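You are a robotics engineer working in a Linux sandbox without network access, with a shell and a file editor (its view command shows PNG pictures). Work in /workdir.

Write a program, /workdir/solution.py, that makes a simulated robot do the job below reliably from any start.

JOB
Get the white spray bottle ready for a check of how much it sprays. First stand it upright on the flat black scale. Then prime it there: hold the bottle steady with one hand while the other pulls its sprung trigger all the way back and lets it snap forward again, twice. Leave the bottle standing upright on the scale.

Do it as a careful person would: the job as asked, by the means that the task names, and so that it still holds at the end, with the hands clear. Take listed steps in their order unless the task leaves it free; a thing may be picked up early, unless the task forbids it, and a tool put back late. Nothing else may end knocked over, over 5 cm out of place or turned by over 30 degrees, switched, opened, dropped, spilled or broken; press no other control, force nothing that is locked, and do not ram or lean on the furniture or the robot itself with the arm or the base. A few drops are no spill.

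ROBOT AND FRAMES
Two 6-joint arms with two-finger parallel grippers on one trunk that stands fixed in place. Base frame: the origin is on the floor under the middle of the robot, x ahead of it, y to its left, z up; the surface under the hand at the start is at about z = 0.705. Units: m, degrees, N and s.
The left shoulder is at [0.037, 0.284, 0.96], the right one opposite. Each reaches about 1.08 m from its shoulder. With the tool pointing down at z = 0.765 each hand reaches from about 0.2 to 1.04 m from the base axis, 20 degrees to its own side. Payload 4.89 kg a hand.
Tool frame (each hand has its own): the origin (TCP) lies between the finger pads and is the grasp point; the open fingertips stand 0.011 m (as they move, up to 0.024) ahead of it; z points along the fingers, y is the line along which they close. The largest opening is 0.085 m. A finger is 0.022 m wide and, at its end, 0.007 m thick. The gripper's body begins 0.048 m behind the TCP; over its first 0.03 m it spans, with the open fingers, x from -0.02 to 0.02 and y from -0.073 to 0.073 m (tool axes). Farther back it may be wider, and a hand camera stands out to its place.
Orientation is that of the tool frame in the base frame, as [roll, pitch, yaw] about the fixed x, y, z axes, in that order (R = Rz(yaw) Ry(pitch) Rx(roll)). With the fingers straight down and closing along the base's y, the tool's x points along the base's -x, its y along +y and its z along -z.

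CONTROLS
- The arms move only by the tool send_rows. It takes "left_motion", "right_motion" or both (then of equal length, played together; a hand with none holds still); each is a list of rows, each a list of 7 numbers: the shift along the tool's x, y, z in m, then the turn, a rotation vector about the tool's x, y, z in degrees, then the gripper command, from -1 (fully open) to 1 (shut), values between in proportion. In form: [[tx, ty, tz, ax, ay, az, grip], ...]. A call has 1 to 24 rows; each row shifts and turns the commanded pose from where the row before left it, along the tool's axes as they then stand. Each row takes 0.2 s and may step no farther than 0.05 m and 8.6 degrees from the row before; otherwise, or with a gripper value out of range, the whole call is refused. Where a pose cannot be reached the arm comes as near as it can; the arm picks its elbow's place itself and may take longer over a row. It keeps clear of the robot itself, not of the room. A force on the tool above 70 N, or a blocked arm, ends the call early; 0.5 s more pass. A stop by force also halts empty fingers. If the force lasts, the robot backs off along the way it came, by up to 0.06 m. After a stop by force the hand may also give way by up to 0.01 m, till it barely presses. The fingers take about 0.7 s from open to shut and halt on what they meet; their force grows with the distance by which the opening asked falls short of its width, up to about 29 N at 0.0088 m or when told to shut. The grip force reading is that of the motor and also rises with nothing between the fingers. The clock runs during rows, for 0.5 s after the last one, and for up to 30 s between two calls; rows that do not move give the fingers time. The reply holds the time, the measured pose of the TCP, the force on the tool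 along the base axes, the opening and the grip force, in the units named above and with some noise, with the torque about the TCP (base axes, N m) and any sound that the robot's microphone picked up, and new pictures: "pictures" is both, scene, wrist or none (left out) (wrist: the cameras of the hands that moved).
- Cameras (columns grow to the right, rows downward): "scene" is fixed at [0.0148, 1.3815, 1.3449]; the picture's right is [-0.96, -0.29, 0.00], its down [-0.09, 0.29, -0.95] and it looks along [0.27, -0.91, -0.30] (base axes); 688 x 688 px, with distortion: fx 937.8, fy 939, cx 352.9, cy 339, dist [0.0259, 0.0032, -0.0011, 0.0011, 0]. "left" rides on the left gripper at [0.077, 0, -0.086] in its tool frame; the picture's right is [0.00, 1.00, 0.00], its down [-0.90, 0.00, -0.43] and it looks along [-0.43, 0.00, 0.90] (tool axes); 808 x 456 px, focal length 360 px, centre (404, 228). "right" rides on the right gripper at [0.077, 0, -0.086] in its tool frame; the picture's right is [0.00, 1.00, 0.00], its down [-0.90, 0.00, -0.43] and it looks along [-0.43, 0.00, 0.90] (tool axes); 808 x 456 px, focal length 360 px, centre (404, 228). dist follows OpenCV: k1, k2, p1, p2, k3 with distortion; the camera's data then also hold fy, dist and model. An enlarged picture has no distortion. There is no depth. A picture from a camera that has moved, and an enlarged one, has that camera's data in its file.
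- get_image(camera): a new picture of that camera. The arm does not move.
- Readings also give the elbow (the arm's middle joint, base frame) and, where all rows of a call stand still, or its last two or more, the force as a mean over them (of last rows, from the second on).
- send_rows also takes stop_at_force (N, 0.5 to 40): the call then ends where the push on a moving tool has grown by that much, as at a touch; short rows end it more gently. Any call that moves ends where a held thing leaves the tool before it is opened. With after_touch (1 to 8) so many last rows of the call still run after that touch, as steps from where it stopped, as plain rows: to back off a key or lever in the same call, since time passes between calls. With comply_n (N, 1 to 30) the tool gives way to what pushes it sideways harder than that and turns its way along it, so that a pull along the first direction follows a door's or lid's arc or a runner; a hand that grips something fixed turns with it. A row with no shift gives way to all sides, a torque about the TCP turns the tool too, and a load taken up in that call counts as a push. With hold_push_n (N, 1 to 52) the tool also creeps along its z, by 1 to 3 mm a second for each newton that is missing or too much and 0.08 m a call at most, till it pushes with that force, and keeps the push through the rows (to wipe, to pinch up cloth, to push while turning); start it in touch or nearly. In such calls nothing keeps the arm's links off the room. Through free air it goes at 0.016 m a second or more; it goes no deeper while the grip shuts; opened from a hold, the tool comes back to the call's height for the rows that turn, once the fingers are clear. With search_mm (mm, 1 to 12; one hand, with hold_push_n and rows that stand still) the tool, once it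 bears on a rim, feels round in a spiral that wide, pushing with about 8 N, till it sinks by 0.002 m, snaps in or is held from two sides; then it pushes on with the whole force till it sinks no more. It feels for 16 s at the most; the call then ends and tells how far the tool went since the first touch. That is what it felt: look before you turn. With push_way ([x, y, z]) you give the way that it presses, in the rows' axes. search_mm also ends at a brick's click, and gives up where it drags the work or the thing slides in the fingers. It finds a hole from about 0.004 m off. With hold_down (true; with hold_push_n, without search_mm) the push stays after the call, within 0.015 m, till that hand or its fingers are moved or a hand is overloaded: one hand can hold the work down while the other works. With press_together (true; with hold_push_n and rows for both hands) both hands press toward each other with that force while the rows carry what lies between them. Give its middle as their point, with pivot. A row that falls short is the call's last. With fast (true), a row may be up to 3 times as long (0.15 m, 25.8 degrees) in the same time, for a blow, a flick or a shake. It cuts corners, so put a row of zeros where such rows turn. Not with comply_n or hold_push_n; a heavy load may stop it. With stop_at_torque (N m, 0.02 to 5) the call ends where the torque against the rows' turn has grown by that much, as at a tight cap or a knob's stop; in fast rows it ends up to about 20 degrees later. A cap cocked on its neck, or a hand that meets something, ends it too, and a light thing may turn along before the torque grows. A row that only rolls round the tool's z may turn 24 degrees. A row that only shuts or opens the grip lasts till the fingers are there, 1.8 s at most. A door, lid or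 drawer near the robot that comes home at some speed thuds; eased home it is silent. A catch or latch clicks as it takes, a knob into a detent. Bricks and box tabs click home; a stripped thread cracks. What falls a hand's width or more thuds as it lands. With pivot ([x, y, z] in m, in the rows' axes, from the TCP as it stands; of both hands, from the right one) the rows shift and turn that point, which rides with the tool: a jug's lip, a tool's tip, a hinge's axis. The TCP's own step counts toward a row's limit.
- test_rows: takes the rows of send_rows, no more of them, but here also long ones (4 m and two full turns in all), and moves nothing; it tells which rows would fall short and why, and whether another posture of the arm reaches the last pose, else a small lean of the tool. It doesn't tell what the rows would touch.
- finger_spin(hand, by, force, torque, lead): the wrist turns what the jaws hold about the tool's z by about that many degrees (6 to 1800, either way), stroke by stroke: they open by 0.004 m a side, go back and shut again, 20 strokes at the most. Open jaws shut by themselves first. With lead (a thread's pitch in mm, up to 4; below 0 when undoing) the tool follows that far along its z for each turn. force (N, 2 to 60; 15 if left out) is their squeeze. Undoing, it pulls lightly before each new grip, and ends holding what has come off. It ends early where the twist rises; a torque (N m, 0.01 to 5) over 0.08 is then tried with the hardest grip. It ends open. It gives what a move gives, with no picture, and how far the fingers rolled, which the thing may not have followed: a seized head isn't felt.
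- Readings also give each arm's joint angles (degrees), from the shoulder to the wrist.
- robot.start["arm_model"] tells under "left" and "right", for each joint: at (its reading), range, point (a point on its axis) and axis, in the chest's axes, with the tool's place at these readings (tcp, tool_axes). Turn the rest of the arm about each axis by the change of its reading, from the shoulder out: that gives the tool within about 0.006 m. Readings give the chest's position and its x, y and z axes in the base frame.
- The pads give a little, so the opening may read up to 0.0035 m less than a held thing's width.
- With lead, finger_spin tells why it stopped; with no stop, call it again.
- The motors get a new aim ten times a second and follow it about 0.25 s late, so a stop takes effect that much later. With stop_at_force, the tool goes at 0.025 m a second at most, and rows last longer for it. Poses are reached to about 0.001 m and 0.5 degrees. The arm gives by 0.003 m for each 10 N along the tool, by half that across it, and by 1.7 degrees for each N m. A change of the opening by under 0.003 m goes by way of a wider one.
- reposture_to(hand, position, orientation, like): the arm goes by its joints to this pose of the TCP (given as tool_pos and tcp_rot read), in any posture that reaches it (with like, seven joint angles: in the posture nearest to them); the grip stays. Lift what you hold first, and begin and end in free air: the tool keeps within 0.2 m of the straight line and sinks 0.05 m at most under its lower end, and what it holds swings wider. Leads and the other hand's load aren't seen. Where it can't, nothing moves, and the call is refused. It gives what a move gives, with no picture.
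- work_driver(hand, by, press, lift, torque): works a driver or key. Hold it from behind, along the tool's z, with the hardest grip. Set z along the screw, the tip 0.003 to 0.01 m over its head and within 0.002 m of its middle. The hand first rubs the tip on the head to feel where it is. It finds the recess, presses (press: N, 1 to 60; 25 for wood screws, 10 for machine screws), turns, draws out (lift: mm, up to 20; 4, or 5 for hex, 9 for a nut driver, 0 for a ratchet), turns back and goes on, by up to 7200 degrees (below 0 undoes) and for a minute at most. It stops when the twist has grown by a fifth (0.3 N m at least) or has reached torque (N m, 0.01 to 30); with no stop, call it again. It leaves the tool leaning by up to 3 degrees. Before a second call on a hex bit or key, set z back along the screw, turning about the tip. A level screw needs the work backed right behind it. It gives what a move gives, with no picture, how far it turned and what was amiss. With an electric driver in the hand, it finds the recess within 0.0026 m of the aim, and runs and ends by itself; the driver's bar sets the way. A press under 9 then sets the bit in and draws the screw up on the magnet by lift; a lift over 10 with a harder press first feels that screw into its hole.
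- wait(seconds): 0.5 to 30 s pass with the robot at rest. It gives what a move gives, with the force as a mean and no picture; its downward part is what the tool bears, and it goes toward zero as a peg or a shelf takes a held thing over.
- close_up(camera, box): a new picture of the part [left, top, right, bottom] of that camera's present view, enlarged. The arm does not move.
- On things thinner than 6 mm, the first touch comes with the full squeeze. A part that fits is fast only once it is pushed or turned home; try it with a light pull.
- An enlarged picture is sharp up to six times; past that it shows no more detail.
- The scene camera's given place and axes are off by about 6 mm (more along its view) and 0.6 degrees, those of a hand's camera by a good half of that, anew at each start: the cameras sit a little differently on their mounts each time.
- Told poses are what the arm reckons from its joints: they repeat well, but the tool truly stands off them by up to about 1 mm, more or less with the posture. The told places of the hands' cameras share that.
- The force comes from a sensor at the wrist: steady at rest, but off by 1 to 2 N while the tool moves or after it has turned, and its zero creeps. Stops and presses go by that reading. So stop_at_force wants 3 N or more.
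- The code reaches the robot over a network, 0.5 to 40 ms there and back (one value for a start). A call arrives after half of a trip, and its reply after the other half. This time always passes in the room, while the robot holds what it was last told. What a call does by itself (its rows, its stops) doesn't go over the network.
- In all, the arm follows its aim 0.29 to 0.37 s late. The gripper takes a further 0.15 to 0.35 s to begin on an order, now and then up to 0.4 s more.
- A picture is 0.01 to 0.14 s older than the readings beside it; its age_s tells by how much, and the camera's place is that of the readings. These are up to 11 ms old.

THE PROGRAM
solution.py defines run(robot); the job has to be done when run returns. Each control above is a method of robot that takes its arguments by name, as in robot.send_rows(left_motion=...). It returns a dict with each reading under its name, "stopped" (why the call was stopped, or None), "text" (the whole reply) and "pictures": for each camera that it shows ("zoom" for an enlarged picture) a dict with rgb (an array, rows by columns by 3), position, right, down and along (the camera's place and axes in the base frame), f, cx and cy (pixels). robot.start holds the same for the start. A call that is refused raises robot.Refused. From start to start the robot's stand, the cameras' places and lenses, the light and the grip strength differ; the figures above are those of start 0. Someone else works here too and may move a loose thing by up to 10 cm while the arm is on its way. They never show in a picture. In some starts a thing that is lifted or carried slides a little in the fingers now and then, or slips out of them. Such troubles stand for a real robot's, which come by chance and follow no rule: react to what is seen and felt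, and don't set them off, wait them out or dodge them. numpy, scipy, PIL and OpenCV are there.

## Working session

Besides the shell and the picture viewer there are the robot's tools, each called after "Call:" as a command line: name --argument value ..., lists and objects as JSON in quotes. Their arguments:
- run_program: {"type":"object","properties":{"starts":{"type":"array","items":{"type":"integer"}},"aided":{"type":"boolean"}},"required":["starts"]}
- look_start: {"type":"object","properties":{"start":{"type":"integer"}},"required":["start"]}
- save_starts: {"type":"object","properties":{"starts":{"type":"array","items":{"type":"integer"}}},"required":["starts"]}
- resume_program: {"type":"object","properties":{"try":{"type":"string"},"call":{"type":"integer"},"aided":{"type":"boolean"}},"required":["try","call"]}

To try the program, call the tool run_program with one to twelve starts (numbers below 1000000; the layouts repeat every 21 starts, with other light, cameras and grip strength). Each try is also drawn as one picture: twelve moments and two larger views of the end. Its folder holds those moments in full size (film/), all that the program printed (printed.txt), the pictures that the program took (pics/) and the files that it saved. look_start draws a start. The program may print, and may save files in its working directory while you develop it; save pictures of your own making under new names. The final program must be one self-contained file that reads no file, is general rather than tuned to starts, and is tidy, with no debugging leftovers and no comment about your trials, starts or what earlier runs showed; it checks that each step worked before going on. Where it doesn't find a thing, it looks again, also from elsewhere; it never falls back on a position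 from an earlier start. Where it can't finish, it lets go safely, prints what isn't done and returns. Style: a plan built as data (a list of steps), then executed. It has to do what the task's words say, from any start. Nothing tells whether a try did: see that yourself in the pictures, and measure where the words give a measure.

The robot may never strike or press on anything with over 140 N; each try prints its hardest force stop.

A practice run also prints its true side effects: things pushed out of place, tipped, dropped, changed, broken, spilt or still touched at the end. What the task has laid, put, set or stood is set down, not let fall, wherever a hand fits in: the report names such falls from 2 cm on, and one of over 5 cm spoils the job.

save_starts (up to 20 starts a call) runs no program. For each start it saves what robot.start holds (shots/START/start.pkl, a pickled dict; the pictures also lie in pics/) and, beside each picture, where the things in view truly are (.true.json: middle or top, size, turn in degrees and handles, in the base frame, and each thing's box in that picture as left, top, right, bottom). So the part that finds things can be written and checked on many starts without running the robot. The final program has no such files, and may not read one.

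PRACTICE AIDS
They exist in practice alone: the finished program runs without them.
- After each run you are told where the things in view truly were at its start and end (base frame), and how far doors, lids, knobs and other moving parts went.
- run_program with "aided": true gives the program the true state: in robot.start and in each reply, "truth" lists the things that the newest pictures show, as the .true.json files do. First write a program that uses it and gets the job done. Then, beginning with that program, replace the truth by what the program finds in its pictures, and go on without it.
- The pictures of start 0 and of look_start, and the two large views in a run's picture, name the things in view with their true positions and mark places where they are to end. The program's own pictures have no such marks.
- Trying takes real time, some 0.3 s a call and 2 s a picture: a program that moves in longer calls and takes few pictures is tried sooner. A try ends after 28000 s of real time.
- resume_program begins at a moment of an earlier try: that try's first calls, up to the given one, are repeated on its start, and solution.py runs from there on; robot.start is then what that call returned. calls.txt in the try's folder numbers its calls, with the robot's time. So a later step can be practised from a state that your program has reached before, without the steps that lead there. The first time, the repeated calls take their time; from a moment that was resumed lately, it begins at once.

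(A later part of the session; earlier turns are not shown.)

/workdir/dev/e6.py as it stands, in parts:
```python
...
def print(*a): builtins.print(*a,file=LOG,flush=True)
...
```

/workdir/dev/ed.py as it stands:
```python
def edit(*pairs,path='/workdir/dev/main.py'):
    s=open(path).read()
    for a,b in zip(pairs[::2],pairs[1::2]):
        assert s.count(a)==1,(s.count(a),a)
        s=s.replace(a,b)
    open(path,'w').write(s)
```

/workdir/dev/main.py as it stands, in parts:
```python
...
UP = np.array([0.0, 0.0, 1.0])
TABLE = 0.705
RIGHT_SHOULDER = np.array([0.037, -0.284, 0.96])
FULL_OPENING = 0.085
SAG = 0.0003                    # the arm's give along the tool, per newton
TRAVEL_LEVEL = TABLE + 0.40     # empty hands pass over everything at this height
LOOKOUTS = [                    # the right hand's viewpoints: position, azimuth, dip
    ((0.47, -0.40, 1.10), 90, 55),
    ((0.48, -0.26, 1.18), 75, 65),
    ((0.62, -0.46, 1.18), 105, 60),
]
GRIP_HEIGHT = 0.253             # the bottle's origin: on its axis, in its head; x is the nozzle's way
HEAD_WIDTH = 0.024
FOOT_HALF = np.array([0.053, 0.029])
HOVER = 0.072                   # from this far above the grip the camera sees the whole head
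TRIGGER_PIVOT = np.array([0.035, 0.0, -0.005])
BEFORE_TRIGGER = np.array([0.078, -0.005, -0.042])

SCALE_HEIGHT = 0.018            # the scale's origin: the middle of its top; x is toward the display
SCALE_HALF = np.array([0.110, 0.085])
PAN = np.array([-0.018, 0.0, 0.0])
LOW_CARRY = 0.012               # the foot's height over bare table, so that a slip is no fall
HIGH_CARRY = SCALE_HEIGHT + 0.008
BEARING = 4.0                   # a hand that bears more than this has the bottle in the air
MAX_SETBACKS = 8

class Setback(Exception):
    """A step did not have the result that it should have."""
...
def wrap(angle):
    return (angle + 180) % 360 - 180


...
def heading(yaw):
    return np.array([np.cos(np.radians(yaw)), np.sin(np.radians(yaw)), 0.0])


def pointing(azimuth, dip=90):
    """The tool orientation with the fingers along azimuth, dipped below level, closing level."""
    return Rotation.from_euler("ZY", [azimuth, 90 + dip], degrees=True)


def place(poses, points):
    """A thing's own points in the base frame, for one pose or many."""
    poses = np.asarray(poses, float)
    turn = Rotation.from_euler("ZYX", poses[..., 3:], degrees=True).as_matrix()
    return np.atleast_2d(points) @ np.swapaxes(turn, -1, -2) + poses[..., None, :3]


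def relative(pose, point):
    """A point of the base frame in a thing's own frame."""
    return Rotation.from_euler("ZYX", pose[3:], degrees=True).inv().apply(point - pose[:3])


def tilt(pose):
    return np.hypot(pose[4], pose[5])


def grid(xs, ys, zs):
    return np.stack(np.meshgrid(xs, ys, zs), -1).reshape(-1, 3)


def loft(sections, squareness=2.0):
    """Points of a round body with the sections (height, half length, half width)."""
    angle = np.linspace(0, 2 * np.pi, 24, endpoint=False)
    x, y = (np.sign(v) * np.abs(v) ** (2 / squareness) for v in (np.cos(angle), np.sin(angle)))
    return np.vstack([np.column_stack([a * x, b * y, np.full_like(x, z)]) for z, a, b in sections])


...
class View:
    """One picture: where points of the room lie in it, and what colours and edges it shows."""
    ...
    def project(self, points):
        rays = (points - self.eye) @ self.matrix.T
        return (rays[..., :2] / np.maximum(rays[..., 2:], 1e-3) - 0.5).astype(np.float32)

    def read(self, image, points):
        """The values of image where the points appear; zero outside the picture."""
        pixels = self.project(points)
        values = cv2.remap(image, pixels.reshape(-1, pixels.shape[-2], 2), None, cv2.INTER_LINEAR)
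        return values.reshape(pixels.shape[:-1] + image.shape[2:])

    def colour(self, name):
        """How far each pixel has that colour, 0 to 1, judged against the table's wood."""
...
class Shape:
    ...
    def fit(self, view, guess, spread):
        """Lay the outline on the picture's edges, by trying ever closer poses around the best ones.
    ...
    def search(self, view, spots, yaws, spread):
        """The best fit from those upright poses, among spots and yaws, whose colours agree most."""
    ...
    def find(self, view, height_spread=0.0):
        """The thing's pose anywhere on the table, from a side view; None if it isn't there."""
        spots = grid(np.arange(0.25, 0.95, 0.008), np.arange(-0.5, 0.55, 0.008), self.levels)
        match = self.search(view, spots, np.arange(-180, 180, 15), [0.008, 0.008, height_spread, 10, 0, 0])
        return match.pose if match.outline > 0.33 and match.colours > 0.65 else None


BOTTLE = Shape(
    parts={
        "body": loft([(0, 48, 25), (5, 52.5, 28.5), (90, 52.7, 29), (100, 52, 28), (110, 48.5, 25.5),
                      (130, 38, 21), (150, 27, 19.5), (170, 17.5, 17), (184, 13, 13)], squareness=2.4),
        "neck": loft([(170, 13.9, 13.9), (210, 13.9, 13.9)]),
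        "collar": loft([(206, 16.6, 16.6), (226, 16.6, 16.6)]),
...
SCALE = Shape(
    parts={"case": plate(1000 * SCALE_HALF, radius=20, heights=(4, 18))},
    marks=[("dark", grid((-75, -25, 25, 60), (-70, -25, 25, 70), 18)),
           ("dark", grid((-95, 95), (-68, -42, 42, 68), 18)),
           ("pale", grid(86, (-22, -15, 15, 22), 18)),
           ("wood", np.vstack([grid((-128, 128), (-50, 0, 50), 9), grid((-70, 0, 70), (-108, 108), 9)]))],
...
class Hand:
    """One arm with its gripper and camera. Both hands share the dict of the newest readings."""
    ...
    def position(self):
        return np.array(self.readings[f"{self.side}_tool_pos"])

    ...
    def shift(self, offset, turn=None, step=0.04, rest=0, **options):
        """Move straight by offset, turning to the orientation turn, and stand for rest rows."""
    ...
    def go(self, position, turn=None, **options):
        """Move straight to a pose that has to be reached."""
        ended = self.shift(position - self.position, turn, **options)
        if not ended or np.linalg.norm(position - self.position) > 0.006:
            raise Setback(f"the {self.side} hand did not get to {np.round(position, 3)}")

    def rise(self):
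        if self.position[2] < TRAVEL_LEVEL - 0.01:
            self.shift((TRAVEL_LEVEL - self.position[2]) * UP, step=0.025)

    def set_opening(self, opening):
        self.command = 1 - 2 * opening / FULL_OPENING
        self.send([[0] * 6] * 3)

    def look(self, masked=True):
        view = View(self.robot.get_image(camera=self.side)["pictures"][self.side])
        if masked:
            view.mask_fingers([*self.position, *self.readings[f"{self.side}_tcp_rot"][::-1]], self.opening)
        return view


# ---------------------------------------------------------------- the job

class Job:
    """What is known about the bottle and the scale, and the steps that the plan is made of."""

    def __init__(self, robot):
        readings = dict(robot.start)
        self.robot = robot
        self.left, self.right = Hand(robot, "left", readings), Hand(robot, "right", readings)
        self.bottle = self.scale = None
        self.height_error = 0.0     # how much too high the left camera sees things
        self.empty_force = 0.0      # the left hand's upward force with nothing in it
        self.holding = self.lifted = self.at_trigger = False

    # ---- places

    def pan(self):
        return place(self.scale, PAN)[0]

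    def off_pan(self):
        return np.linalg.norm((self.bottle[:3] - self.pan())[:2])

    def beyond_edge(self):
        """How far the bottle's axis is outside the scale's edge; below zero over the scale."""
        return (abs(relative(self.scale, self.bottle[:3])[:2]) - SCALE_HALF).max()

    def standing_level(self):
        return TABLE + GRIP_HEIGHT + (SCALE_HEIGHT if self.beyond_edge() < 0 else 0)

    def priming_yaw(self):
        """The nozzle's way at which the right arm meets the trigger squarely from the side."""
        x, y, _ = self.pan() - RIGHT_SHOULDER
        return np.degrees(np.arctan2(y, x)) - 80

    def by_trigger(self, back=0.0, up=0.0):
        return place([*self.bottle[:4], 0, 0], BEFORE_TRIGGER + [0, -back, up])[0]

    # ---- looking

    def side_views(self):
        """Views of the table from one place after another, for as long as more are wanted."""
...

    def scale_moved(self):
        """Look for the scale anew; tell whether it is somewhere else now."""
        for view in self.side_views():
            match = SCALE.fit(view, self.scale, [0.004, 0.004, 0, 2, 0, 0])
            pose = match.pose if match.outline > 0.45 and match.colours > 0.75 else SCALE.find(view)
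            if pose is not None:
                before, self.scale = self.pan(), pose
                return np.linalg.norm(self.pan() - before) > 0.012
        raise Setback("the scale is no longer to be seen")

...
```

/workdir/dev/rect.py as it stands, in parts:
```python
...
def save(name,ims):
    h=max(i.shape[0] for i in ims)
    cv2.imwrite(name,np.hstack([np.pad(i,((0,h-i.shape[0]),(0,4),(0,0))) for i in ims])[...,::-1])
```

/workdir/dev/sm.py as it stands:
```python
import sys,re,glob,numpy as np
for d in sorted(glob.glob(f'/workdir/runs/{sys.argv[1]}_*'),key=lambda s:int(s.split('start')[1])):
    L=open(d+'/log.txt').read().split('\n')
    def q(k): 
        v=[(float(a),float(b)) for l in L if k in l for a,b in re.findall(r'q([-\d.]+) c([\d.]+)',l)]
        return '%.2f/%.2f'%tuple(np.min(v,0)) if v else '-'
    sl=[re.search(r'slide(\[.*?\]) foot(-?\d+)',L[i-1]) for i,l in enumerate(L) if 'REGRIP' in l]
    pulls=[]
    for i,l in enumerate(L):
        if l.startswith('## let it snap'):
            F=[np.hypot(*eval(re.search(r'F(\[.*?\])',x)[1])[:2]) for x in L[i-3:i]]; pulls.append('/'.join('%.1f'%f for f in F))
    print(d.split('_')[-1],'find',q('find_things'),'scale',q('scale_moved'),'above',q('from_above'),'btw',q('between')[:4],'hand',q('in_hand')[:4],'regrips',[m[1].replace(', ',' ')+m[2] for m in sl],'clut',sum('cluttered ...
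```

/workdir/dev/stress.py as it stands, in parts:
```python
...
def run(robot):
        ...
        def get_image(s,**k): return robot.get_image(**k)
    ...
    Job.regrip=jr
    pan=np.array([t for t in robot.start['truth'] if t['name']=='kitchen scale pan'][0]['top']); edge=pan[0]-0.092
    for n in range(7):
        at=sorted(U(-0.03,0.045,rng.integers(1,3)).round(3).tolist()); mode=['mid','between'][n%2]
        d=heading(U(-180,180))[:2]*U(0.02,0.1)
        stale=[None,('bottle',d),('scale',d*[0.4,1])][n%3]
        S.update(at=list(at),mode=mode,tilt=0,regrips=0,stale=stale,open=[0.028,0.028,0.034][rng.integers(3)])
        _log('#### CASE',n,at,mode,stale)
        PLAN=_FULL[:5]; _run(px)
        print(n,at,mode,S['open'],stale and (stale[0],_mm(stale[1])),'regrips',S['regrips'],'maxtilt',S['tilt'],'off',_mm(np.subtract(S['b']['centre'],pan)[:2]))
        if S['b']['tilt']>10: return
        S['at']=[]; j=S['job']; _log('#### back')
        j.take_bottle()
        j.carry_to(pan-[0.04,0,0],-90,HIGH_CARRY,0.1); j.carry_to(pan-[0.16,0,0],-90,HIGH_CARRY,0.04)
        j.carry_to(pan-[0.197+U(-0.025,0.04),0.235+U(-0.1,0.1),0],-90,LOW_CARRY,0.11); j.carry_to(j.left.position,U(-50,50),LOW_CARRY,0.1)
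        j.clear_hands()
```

View /tmp/m.png

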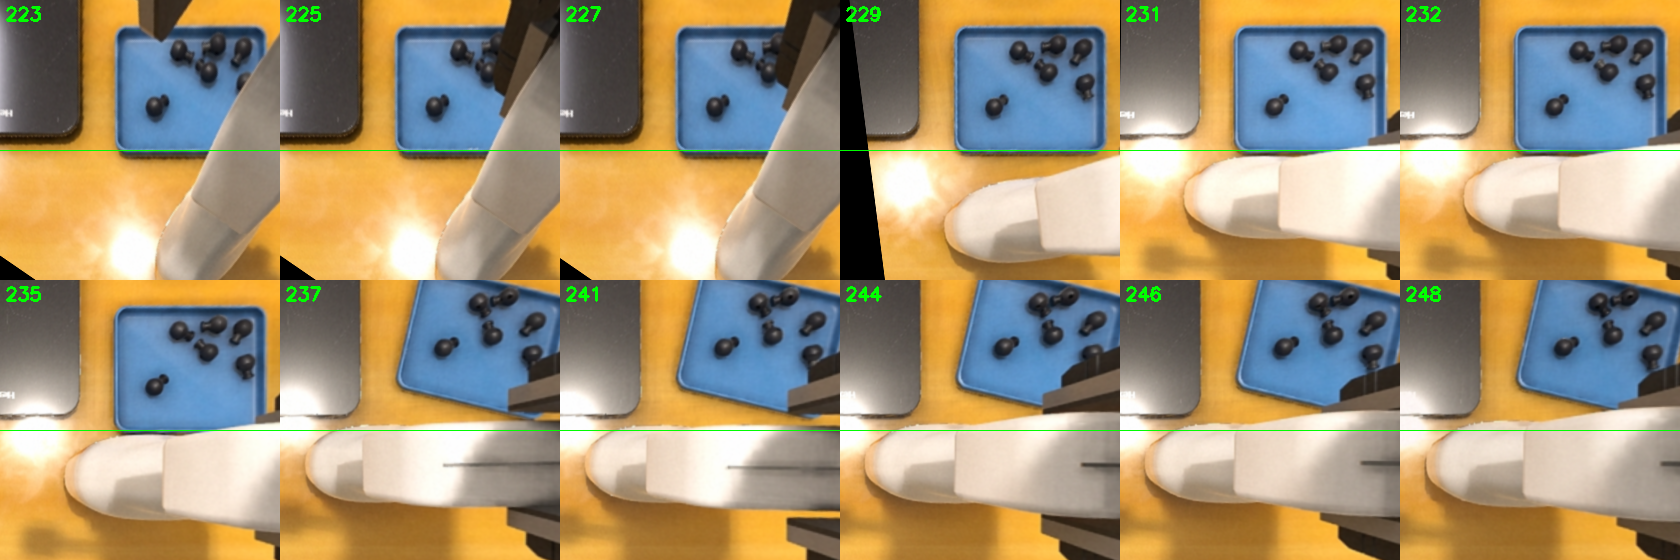

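```bash
cd /workdir; python3 - <<'E'
import sys; sys.path.insert(0,'dev')
from ed import edit
s=open('dev/main.py').read()
a=s.index('# ---------------------------------------------------------------- the job')
s=s[:a]+'''# ---------------------------------------------------------------- the job

class Job:
    """What is known about the bottle and the scale, and the actions that the plan is made of."""

    def __init__(self, robot):
        readings = dict(robot.start)
        self.robot = robot
        self.left, self.right = Hand(robot, "left", readings), Hand(robot, "right", readings)
        self.bottle = self.scale = None     # their poses as last seen
        self.camera_error = np.zeros(6)     # what the left camera adds to the bottle's pose
        self.empty_force = 0.0              # the upward force on the left hand with nothing in it
        self.holding = self.lifted = self.placed = self.at_trigger = False
        self.pulls = self.snaps = 0

    # ---- places

    def pan(self):
        return place(self.scale, PAN)[0]

    def beyond_edge(self):
        """How far the bottle's axis is outside the scale's edge; below zero over the scale."""
        return (abs(relative(self.scale, self.bottle[:3])[:2]) - SCALE_HALF).max()

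    def standing_level(self):
        return TABLE + GRIP_HEIGHT + (SCALE_HEIGHT if self.beyond_edge() < 0 else 0)

    def priming_yaw(self):
        """The nozzle's way at which the right arm comes at the trigger from the side."""
        x, y, _ = self.pan() - RIGHT_SHOULDER
        return np.degrees(np.arctan2(y, x)) - 80

    def by_trigger(self, back=0.0, up=0.0):
        return place(self.bottle, BEFORE_TRIGGER + [0, -back, up])[0]

    # ---- looking

    def go_to_lookout(self, position, azimuth, dip):
        if np.linalg.norm(position - self.right.position) > 0.01:
            self.right.rise()
            self.right.shift(position - self.right.position, pointing(azimuth, dip))

    def side_views(self):
        """Views of the table from one place after another, for as long as more are wanted."""
        for lookout in LOOKOUTS:
            self.go_to_lookout(*lookout)
            yield self.right.look()
        yield View(self.robot.get_image(camera="scene")["pictures"]["scene"])

    def find_things(self):
        self.left.rise()
        self.bottle = self.scale = None
        self.placed = False
        for view in self.side_views():
            if self.scale is None:
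                self.scale = SCALE.find(view)
            if self.bottle is None:
                self.bottle = BOTTLE.find(view, height_spread=0.003)
            if self.scale is not None and self.bottle is not None:
                return
        raise Setback("no scale is to be seen" if self.scale is None else "no upright bottle is to be seen")

    def see_scale(self):
        """Look for the scale anew; tell whether it is still where it was."""
        for view in self.side_views():
            match = SCALE.fit(view, self.scale, [0.004, 0.004, 0, 2, 0, 0])
            pose = match.pose if match.outline > 0.45 and match.colours > 0.75 else SCALE.find(view)
            if pose is not None:
                before, self.scale = self.pan(), pose
                return np.linalg.norm(self.pan() - before) < 0.012
        raise Setback("the scale is no longer to be seen")

    def see_from_above(self):
        """Find the standing bottle under the hovering left hand."""
        reach = np.arange(-0.044, 0.045, 0.004)
        spots = grid(self.bottle[0] + reach, self.bottle[1] + reach, self.standing_level())
        yaws = self.bottle[3] + np.arange(-30, 31, 6)
        match = BOTTLE.search(self.left.look(), spots, yaws, [0.004, 0.004, 0.005, 5, 0, 0])
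        if match.outline < 0.36 or match.colours < 0.4:
            raise Setback("the bottle does not stand under the hand")
        self.note_standing(match.pose)

    def see_between_fingers(self):
        expected = self.bottle + self.camera_error
        match = BOTTLE.fit(self.left.look(), expected, [0.003, 0.003, 0.003, 2, 0, 0])
        if match.outline < 0.38 or np.linalg.norm((match.pose - expected)[:3]) > 0.008:
            raise Setback("the bottle's head is not between the fingers")
        self.note_standing(match.pose)

    def note_standing(self, seen):
        """A standing bottle's height is known, which tells how far the camera is off in height."""
        self.bottle = seen.copy()
        self.bottle[2] = self.standing_level()
        self.camera_error = seen - self.bottle

    def see_in_hand(self):
        """Find how the bottle sits in the left hand's fingers; give the view that shows it."""
        view = self.left.look()
        matches = []
        for slide in (0, 0.008, 0.016, 0.026):
            guess = self.camera_error + [*self.left.position - slide * UP, self.left.azimuth, 0, 0]
            play, lean = 0.002 + slide / 6, 1.5 + 40 * slide
            matches.append(BOTTLE.fit(view, guess, [play, play, 0.003, 1, lean, lean]))
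        match = max(matches, key=lambda match: match.outline)
        if match.outline < 0.22 or self.left.opening < HEAD_WIDTH - 0.006:
            raise Setback("the bottle is no longer in the fingers")
        self.bottle = match.pose - self.camera_error
        return view

    def cluttered(self, view, position, yaw):
        """Whether something lies on the table where the bottle's foot is about to go."""
        covered = np.zeros_like(view.clear)
        for part in BOTTLE.parts:
            pixels = view.project(place(self.bottle + self.camera_error, part.points))
            cv2.fillConvexPoly(covered, cv2.convexHull(pixels).astype(np.int32), 1)
        clutter = view.colour("clutter") * (1 - cv2.dilate(covered, np.ones((13, 13), np.uint8)))
        foot = loft([(0, *(FOOT_HALF + margin)) for margin in (-0.01, 0.0, 0.008)])
        return view.read(clutter, place([*position[:2], TABLE + 0.008, yaw, 0, 0], foot)).sum() > 2

    def on_pan(self):
        return np.linalg.norm((self.bottle[:3] - self.pan())[:2]) < 0.025

    # ---- taking and carrying the bottle

    def hover(self):
        for level in (TRAVEL_LEVEL, self.standing_level() + HOVER):
            self.left.go(np.array([*self.bottle[:2], level]), pointing(self.bottle[3]))
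        self.see_from_above()
        self.placed = self.on_pan()

    def take_head(self):
        self.left.go(self.bottle[:3] + 0.04 * UP, pointing(self.bottle[3]), step=0.015)
        self.left.go(self.bottle[:3], pointing(self.bottle[3]), step=0.01, stop_at_force=4)
        self.see_between_fingers()
        if np.linalg.norm(self.bottle[:3] - self.left.position) > 0.002:
            self.left.go(self.bottle[:3], pointing(self.bottle[3]), step=0.005)
        self.grip()

    def grip(self):
        self.empty_force = self.left.force[2]
        self.left.set_opening(0)
        if abs(self.left.opening - HEAD_WIDTH) > 0.005:
            raise Setback("the fingers did not close on the bottle's head")
        self.holding = True

    def load(self):
        return self.empty_force - self.left.force[2]

    def slide(self):
        """How far the head has slid along the pads."""
        offset, across = self.bottle[:3] - self.left.position, heading(self.left.azimuth + 90)
        return offset - (offset @ across) * across

    def has_slipped(self):
        return np.linalg.norm(self.slide()) > 0.006 or tilt(self.bottle) > 3 or self.load() < BOTTLE_WEIGHT / 2

    def lower(self):
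        """Let the bottle down until what is under it bears its weight."""
        for _ in range(3):
            if self.load() > BOTTLE_WEIGHT / 2:
                self.left.shift(-0.04 * UP, step=0.003, stop_at_force=5)
            self.left.shift(-(self.load() + 1) * SAG * UP)
            self.lifted = self.load() > BOTTLE_WEIGHT / 2
            if not self.lifted:
                return

    def rest_bottle(self):
        self.lower()
        if self.lifted:
            raise Setback("nothing takes the bottle's weight")

    def regrip(self):
        """Rest the bottle and take its head anew; the barely loosened fingers keep it from tipping."""
        for _ in range(2):
            if tilt(self.bottle) > 2:
                foot = place(self.bottle, -GRIP_HEIGHT * UP)[0]
                self.left.shift((foot - self.bottle[:3]) * LEVEL, step=0.004)
                self.see_in_hand()
        self.rest_bottle()
        self.left.set_opening(HEAD_WIDTH + 0.008)
        for _ in range(3):
            self.see_in_hand()
            if np.linalg.norm(self.slide()) < 0.003:
                break
            self.left.shift(self.slide(), pointing(self.left.azimuth), step=0.005, stop_at_force=6)
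        self.grip()

    def carry_to(self, spot, yaw, height, leg):
        """Carry the bottle to spot in short legs, checking after each move how it hangs."""
        for _ in range(80):
            view = self.see_in_hand()
            lift = TABLE + height + GRIP_HEIGHT - self.bottle[2]
            way, swing = (spot - self.left.position) * LEVEL, wrap(yaw - self.left.azimuth)
            way /= max(1, np.ceil(np.linalg.norm(way) / leg))
            next_yaw = self.left.azimuth + np.clip(swing, -48, 48)
            if not self.lifted:
                self.left.shift((max(lift, 0.008) + BOTTLE_WEIGHT * SAG) * UP, step=0.008)
                self.lifted = True
            elif self.has_slipped():
                self.regrip()
            elif lift > 0.0025:
                self.left.shift(lift * UP, step=0.008)
            elif np.linalg.norm(way) < 0.004 and abs(swing) < 2:
                return
            elif height < HIGH_CARRY and self.cluttered(view, self.left.position + way, next_yaw):
                height = HIGH_CARRY
            else:
                self.left.shift(way, pointing(next_yaw), step=0.005, stop_at_force=4)
        raise Setback("the bottle keeps slipping or catching")

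    def carry_to_scale(self):
        """Bring the bottle over the pan, broadside across the scale's nearest edge.

        If it slips onto that edge, it can only lean toward a finger, which holds it up.
        """
        self.see_scale()
        for _ in range(4):
            sides = [(self.scale[3] + 90 * k, SCALE_HALF[k % 2]) for k in (1, 2, 3)]
            out, half = min(sides, key=lambda side: heading(side[0]) @ self.scale[:3])
            edge, apart = self.scale[:3] + half * heading(out), (FOOT_HALF[1] + 0.024) * heading(out)
            broadside = min((out - 90, out + 90), key=lambda yaw: abs(wrap(yaw - self.priming_yaw())))
            if self.beyond_edge() > 0:
                self.carry_to(edge + apart, broadside, LOW_CARRY, leg=0.065)
                if not self.see_scale():
                    continue
                self.carry_to(edge - apart, broadside, HIGH_CARRY, leg=0.029)
            self.carry_to(self.pan(), self.priming_yaw(), HIGH_CARRY, leg=0.045)
            if self.see_scale():
                return
        raise Setback("the scale does not stay in its place")

    def set_down(self):
        self.rest_bottle()
        self.see_in_hand()
        if abs(self.bottle[2] - (TABLE + SCALE_HEIGHT + GRIP_HEIGHT)) > 0.009 or tilt(self.bottle) > 5:
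            raise Setback("the bottle does not rest flat on the pan")

    def check_placed(self):
        self.see_from_above()
        self.placed = self.on_pan()
        if not self.placed:
            raise Setback("the bottle stands off the middle of the pan")

    def let_stand(self):
        """Let go of the bottle and see that it stands on the pan by itself."""
        self.left.set_opening(FULL_OPENING)
        self.holding = False
        self.left.go(self.left.position + HOVER * UP, step=0.02)
        self.check_placed()

    # ---- priming

    def hold_steady(self):
        """Grip the head and press the bottle lightly onto the pan."""
        self.take_head()
        self.left.shift(-3 * SAG * UP)

    def reach_trigger(self):
        azimuth = self.bottle[3] + 90
        self.at_trigger = True
        self.right.set_opening(0)
        self.right.go(self.by_trigger(back=0.14, up=0.04), pointing(azimuth, 25))
        self.right.go(self.by_trigger(back=0.045), pointing(azimuth, 12), step=0.025)
        self.right.go(self.by_trigger(), pointing(azimuth, 12), step=0.01, stop_at_force=6)

    def pull_trigger(self):
        """Pull through the spring's soft stroke until the force rises steeply at the trigger's stop."""
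        if abs(self.left.opening - HEAD_WIDTH) > 0.005:
            raise Setback("the bottle is not held")
        ahead = heading(self.bottle[3])
        self.right.go(self.by_trigger(), step=0.01, rest=3)
        free = self.right.force @ ahead
        if self.right.shift(-0.032 * ahead, step=0.002, stop_at_force=3):
            raise Setback("the fingers did not meet the trigger")
        touch = (self.right.position - self.left.position) @ ahead
        self.right.shift(-0.015 * ahead, step=0.004, rest=3)
        for _ in range(10):
            before = self.right.force @ ahead - free
            self.right.shift(-0.003 * ahead, rest=3)
            force = self.right.force @ ahead - free
            if force > 20 or (before > 8 and force > before + 3):
                break
        else:
            raise Setback("the trigger did not come to its stop")
        if touch - (self.right.position - self.left.position) @ ahead < 0.01:
            raise Setback("something stopped the fingers short of the trigger's stroke")
        self.pulls += 1

    def release_trigger(self):
        """Whip the fingers away from the trigger and see that it has sprung forward."""
        self.right.shift(self.by_trigger() + 0.025 * heading(self.bottle[3]) - self.right.position,
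                         step=0.1, fast=True)
        for _ in range(3):
            view = self.right.look(masked=False)
            seen = BOTTLE.fit(view, self.bottle, [0.004, 0.004, 0.004, 0, 0, 0]).pose
            forward, back = (view.read(view.colour("orange"), place(seen, grid(xs, 0, (-0.046, -0.043)))).mean()
                             for xs in ((0.039, 0.042), (0.024, 0.027)))
            if forward > back:
                self.snaps += 1
                return
            self.right.shift(-0.01 * heading(self.bottle[3]))
        raise Setback("the trigger has not sprung forward")

    def leave_trigger(self):
        self.right.shift(-0.12 * heading(self.right.azimuth) + 0.02 * UP, step=0.025)
        self.go_to_lookout(*LOOKOUTS[0])
        self.right.set_opening(FULL_OPENING)
        self.at_trigger = False

    # ---- ending

    def stand_back(self):
        self.left.rise()
        if min(np.linalg.norm(hand.position - self.bottle[:3]) for hand in (self.left, self.right)) < 0.1:
            raise Setback("a hand is still near the bottle")
        self.see_scale()
        self.check_placed()

    def clear_hands(self):
        """Take both hands away, after standing the bottle on a flat place if it is held."""
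        if self.at_trigger:
            self.right.shift(0.04 * heading(self.bottle[3]))
            self.leave_trigger()
        if self.holding and self.left.opening > HEAD_WIDTH / 2:
            if abs(self.beyond_edge()) < FOOT_HALF[1] + 0.01:
                self.left.set_opening(0)
                self.left.shift(HIGH_CARRY * UP, step=0.008)
                self.left.shift((self.pan() - self.left.position) * LEVEL, step=0.005, stop_at_force=4)
            self.lower()
        self.left.set_opening(FULL_OPENING)
        self.holding = self.lifted = False
        self.left.rise()


# ---------------------------------------------------------------- the plan

Step = namedtuple("Step", "words action needed", defaults=[lambda job: True])

PLAN = [
    Step("find the bottle and the scale", Job.find_things),
    Step("look at the bottle from above", Job.hover),
    Step("take it by its head", Job.take_head, lambda job: not job.placed),
    Step("carry it over the scale", Job.carry_to_scale, lambda job: not job.placed),
    Step("set it down on the pan", Job.set_down, lambda job: not job.placed),
    Step("let it stand", Job.let_stand, lambda job: not job.placed),
    Step("hold it steady", Job.hold_steady, lambda job: job.snaps < 2),
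    Step("bring the other hand to the trigger", Job.reach_trigger, lambda job: job.snaps < 2),
    Step("pull the trigger all the way back", Job.pull_trigger, lambda job: job.pulls < 1),
    Step("let it snap forward", Job.release_trigger, lambda job: job.snaps < 1),
    Step("pull the trigger a second time", Job.pull_trigger, lambda job: job.pulls < 2),
    Step("let it snap forward a second time", Job.release_trigger, lambda job: job.snaps < 2),
    Step("take the hand from the trigger", Job.leave_trigger, lambda job: job.at_trigger),
    Step("let go of the bottle", Job.let_stand, lambda job: job.holding),
    Step("see it upright on the scale, with both hands clear", Job.stand_back),
]


def run(robot):
    """Work through the plan. After a setback, let go, look again and do what is still needed."""
    job = Job(robot)
    for _ in range(MAX_ATTEMPTS):
        try:
            for step in PLAN:
                if step.needed(job):
                    step.action(job)
        except (Setback, robot.Refused) as trouble:
            print(f"Could not {step.words}: {trouble}.")
            job.clear_hands()
        else:
            print("Done: the bottle stands on the scale and is primed with two pulls.")
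            return
    left_over = [later.words for later in PLAN[PLAN.index(step):] if later.needed(job)]
    print("Not done: " + "; ".join(left_over) + ".")
'''
open('dev/main.py','w').write(s)
edit('TRIGGER_PIVOT = np.array([0.035, 0.0, -0.005])\n','',
'BEARING = 4.0                   # a hand that bears more than this has the bottle in the air\nMAX_SETBACKS = 8','MAX_ATTEMPTS = 8',
'HEAD_WIDTH = 0.024\n','BOTTLE_WEIGHT = 8.0\nHEAD_WIDTH = 0.024\n',
'TABLE = 0.705\n','LEVEL = np.array([1.0, 1.0, 0.0])\nTABLE = 0.705\n',
'''    ((0.48, -0.26, 1.18), 75, 65),
    ((0.62, -0.46, 1.18), 105, 60),''','''    ((0.56, -0.33, 1.18), 95, 65),
    ((0.42, -0.48, 1.16), 78, 55),''')
E
sed -i "s/scale_moved/see_scale/g" dev/debug.py dev/sm.py; sed -i 's/_FULL\[:5\]/_FULL[:6]/; s/j.take_bottle()/j.take_head()/' dev/stress.py
python3 -m pyflakes dev/main.py 2>&1 | head; awk 'length>115' dev/main.py | wc -l
python3 - <<'E'
import glob,json,sys; sys.path.insert(0,'/workdir/dev')
from main import *
from PIL import Image
rows=[]
for d,pan in ((100,(.577,.185)),(101,(.577,.135)),(103,(.577,.135)),(105,(.627,.135))):
    fs=sorted(glob.glob(f'/workdir/runs/012_start{d}/pics/*_left.png')); ims=[]
    for f in (fs[-5],fs[-4],fs[-2],fs[-1]):
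        p=json.load(open(f[:-3]+'json')); p['rgb']=np.array(Image.open(f).convert('RGB')); v=View(p)
        g=np.mgrid[85:125:.33,-40:40:.33].transpose(1,2,0)/1000+pan
        ims.append(v.read(p['rgb'],np.dstack([g,np.full(g.shape[:2],0.723)])))
    rows.append(np.hstack(ims))
Image.fromarray(np.vstack(rows)).save('/tmp/m.png')
E
```

```text
python3.13: No module named pyflakes
0
```

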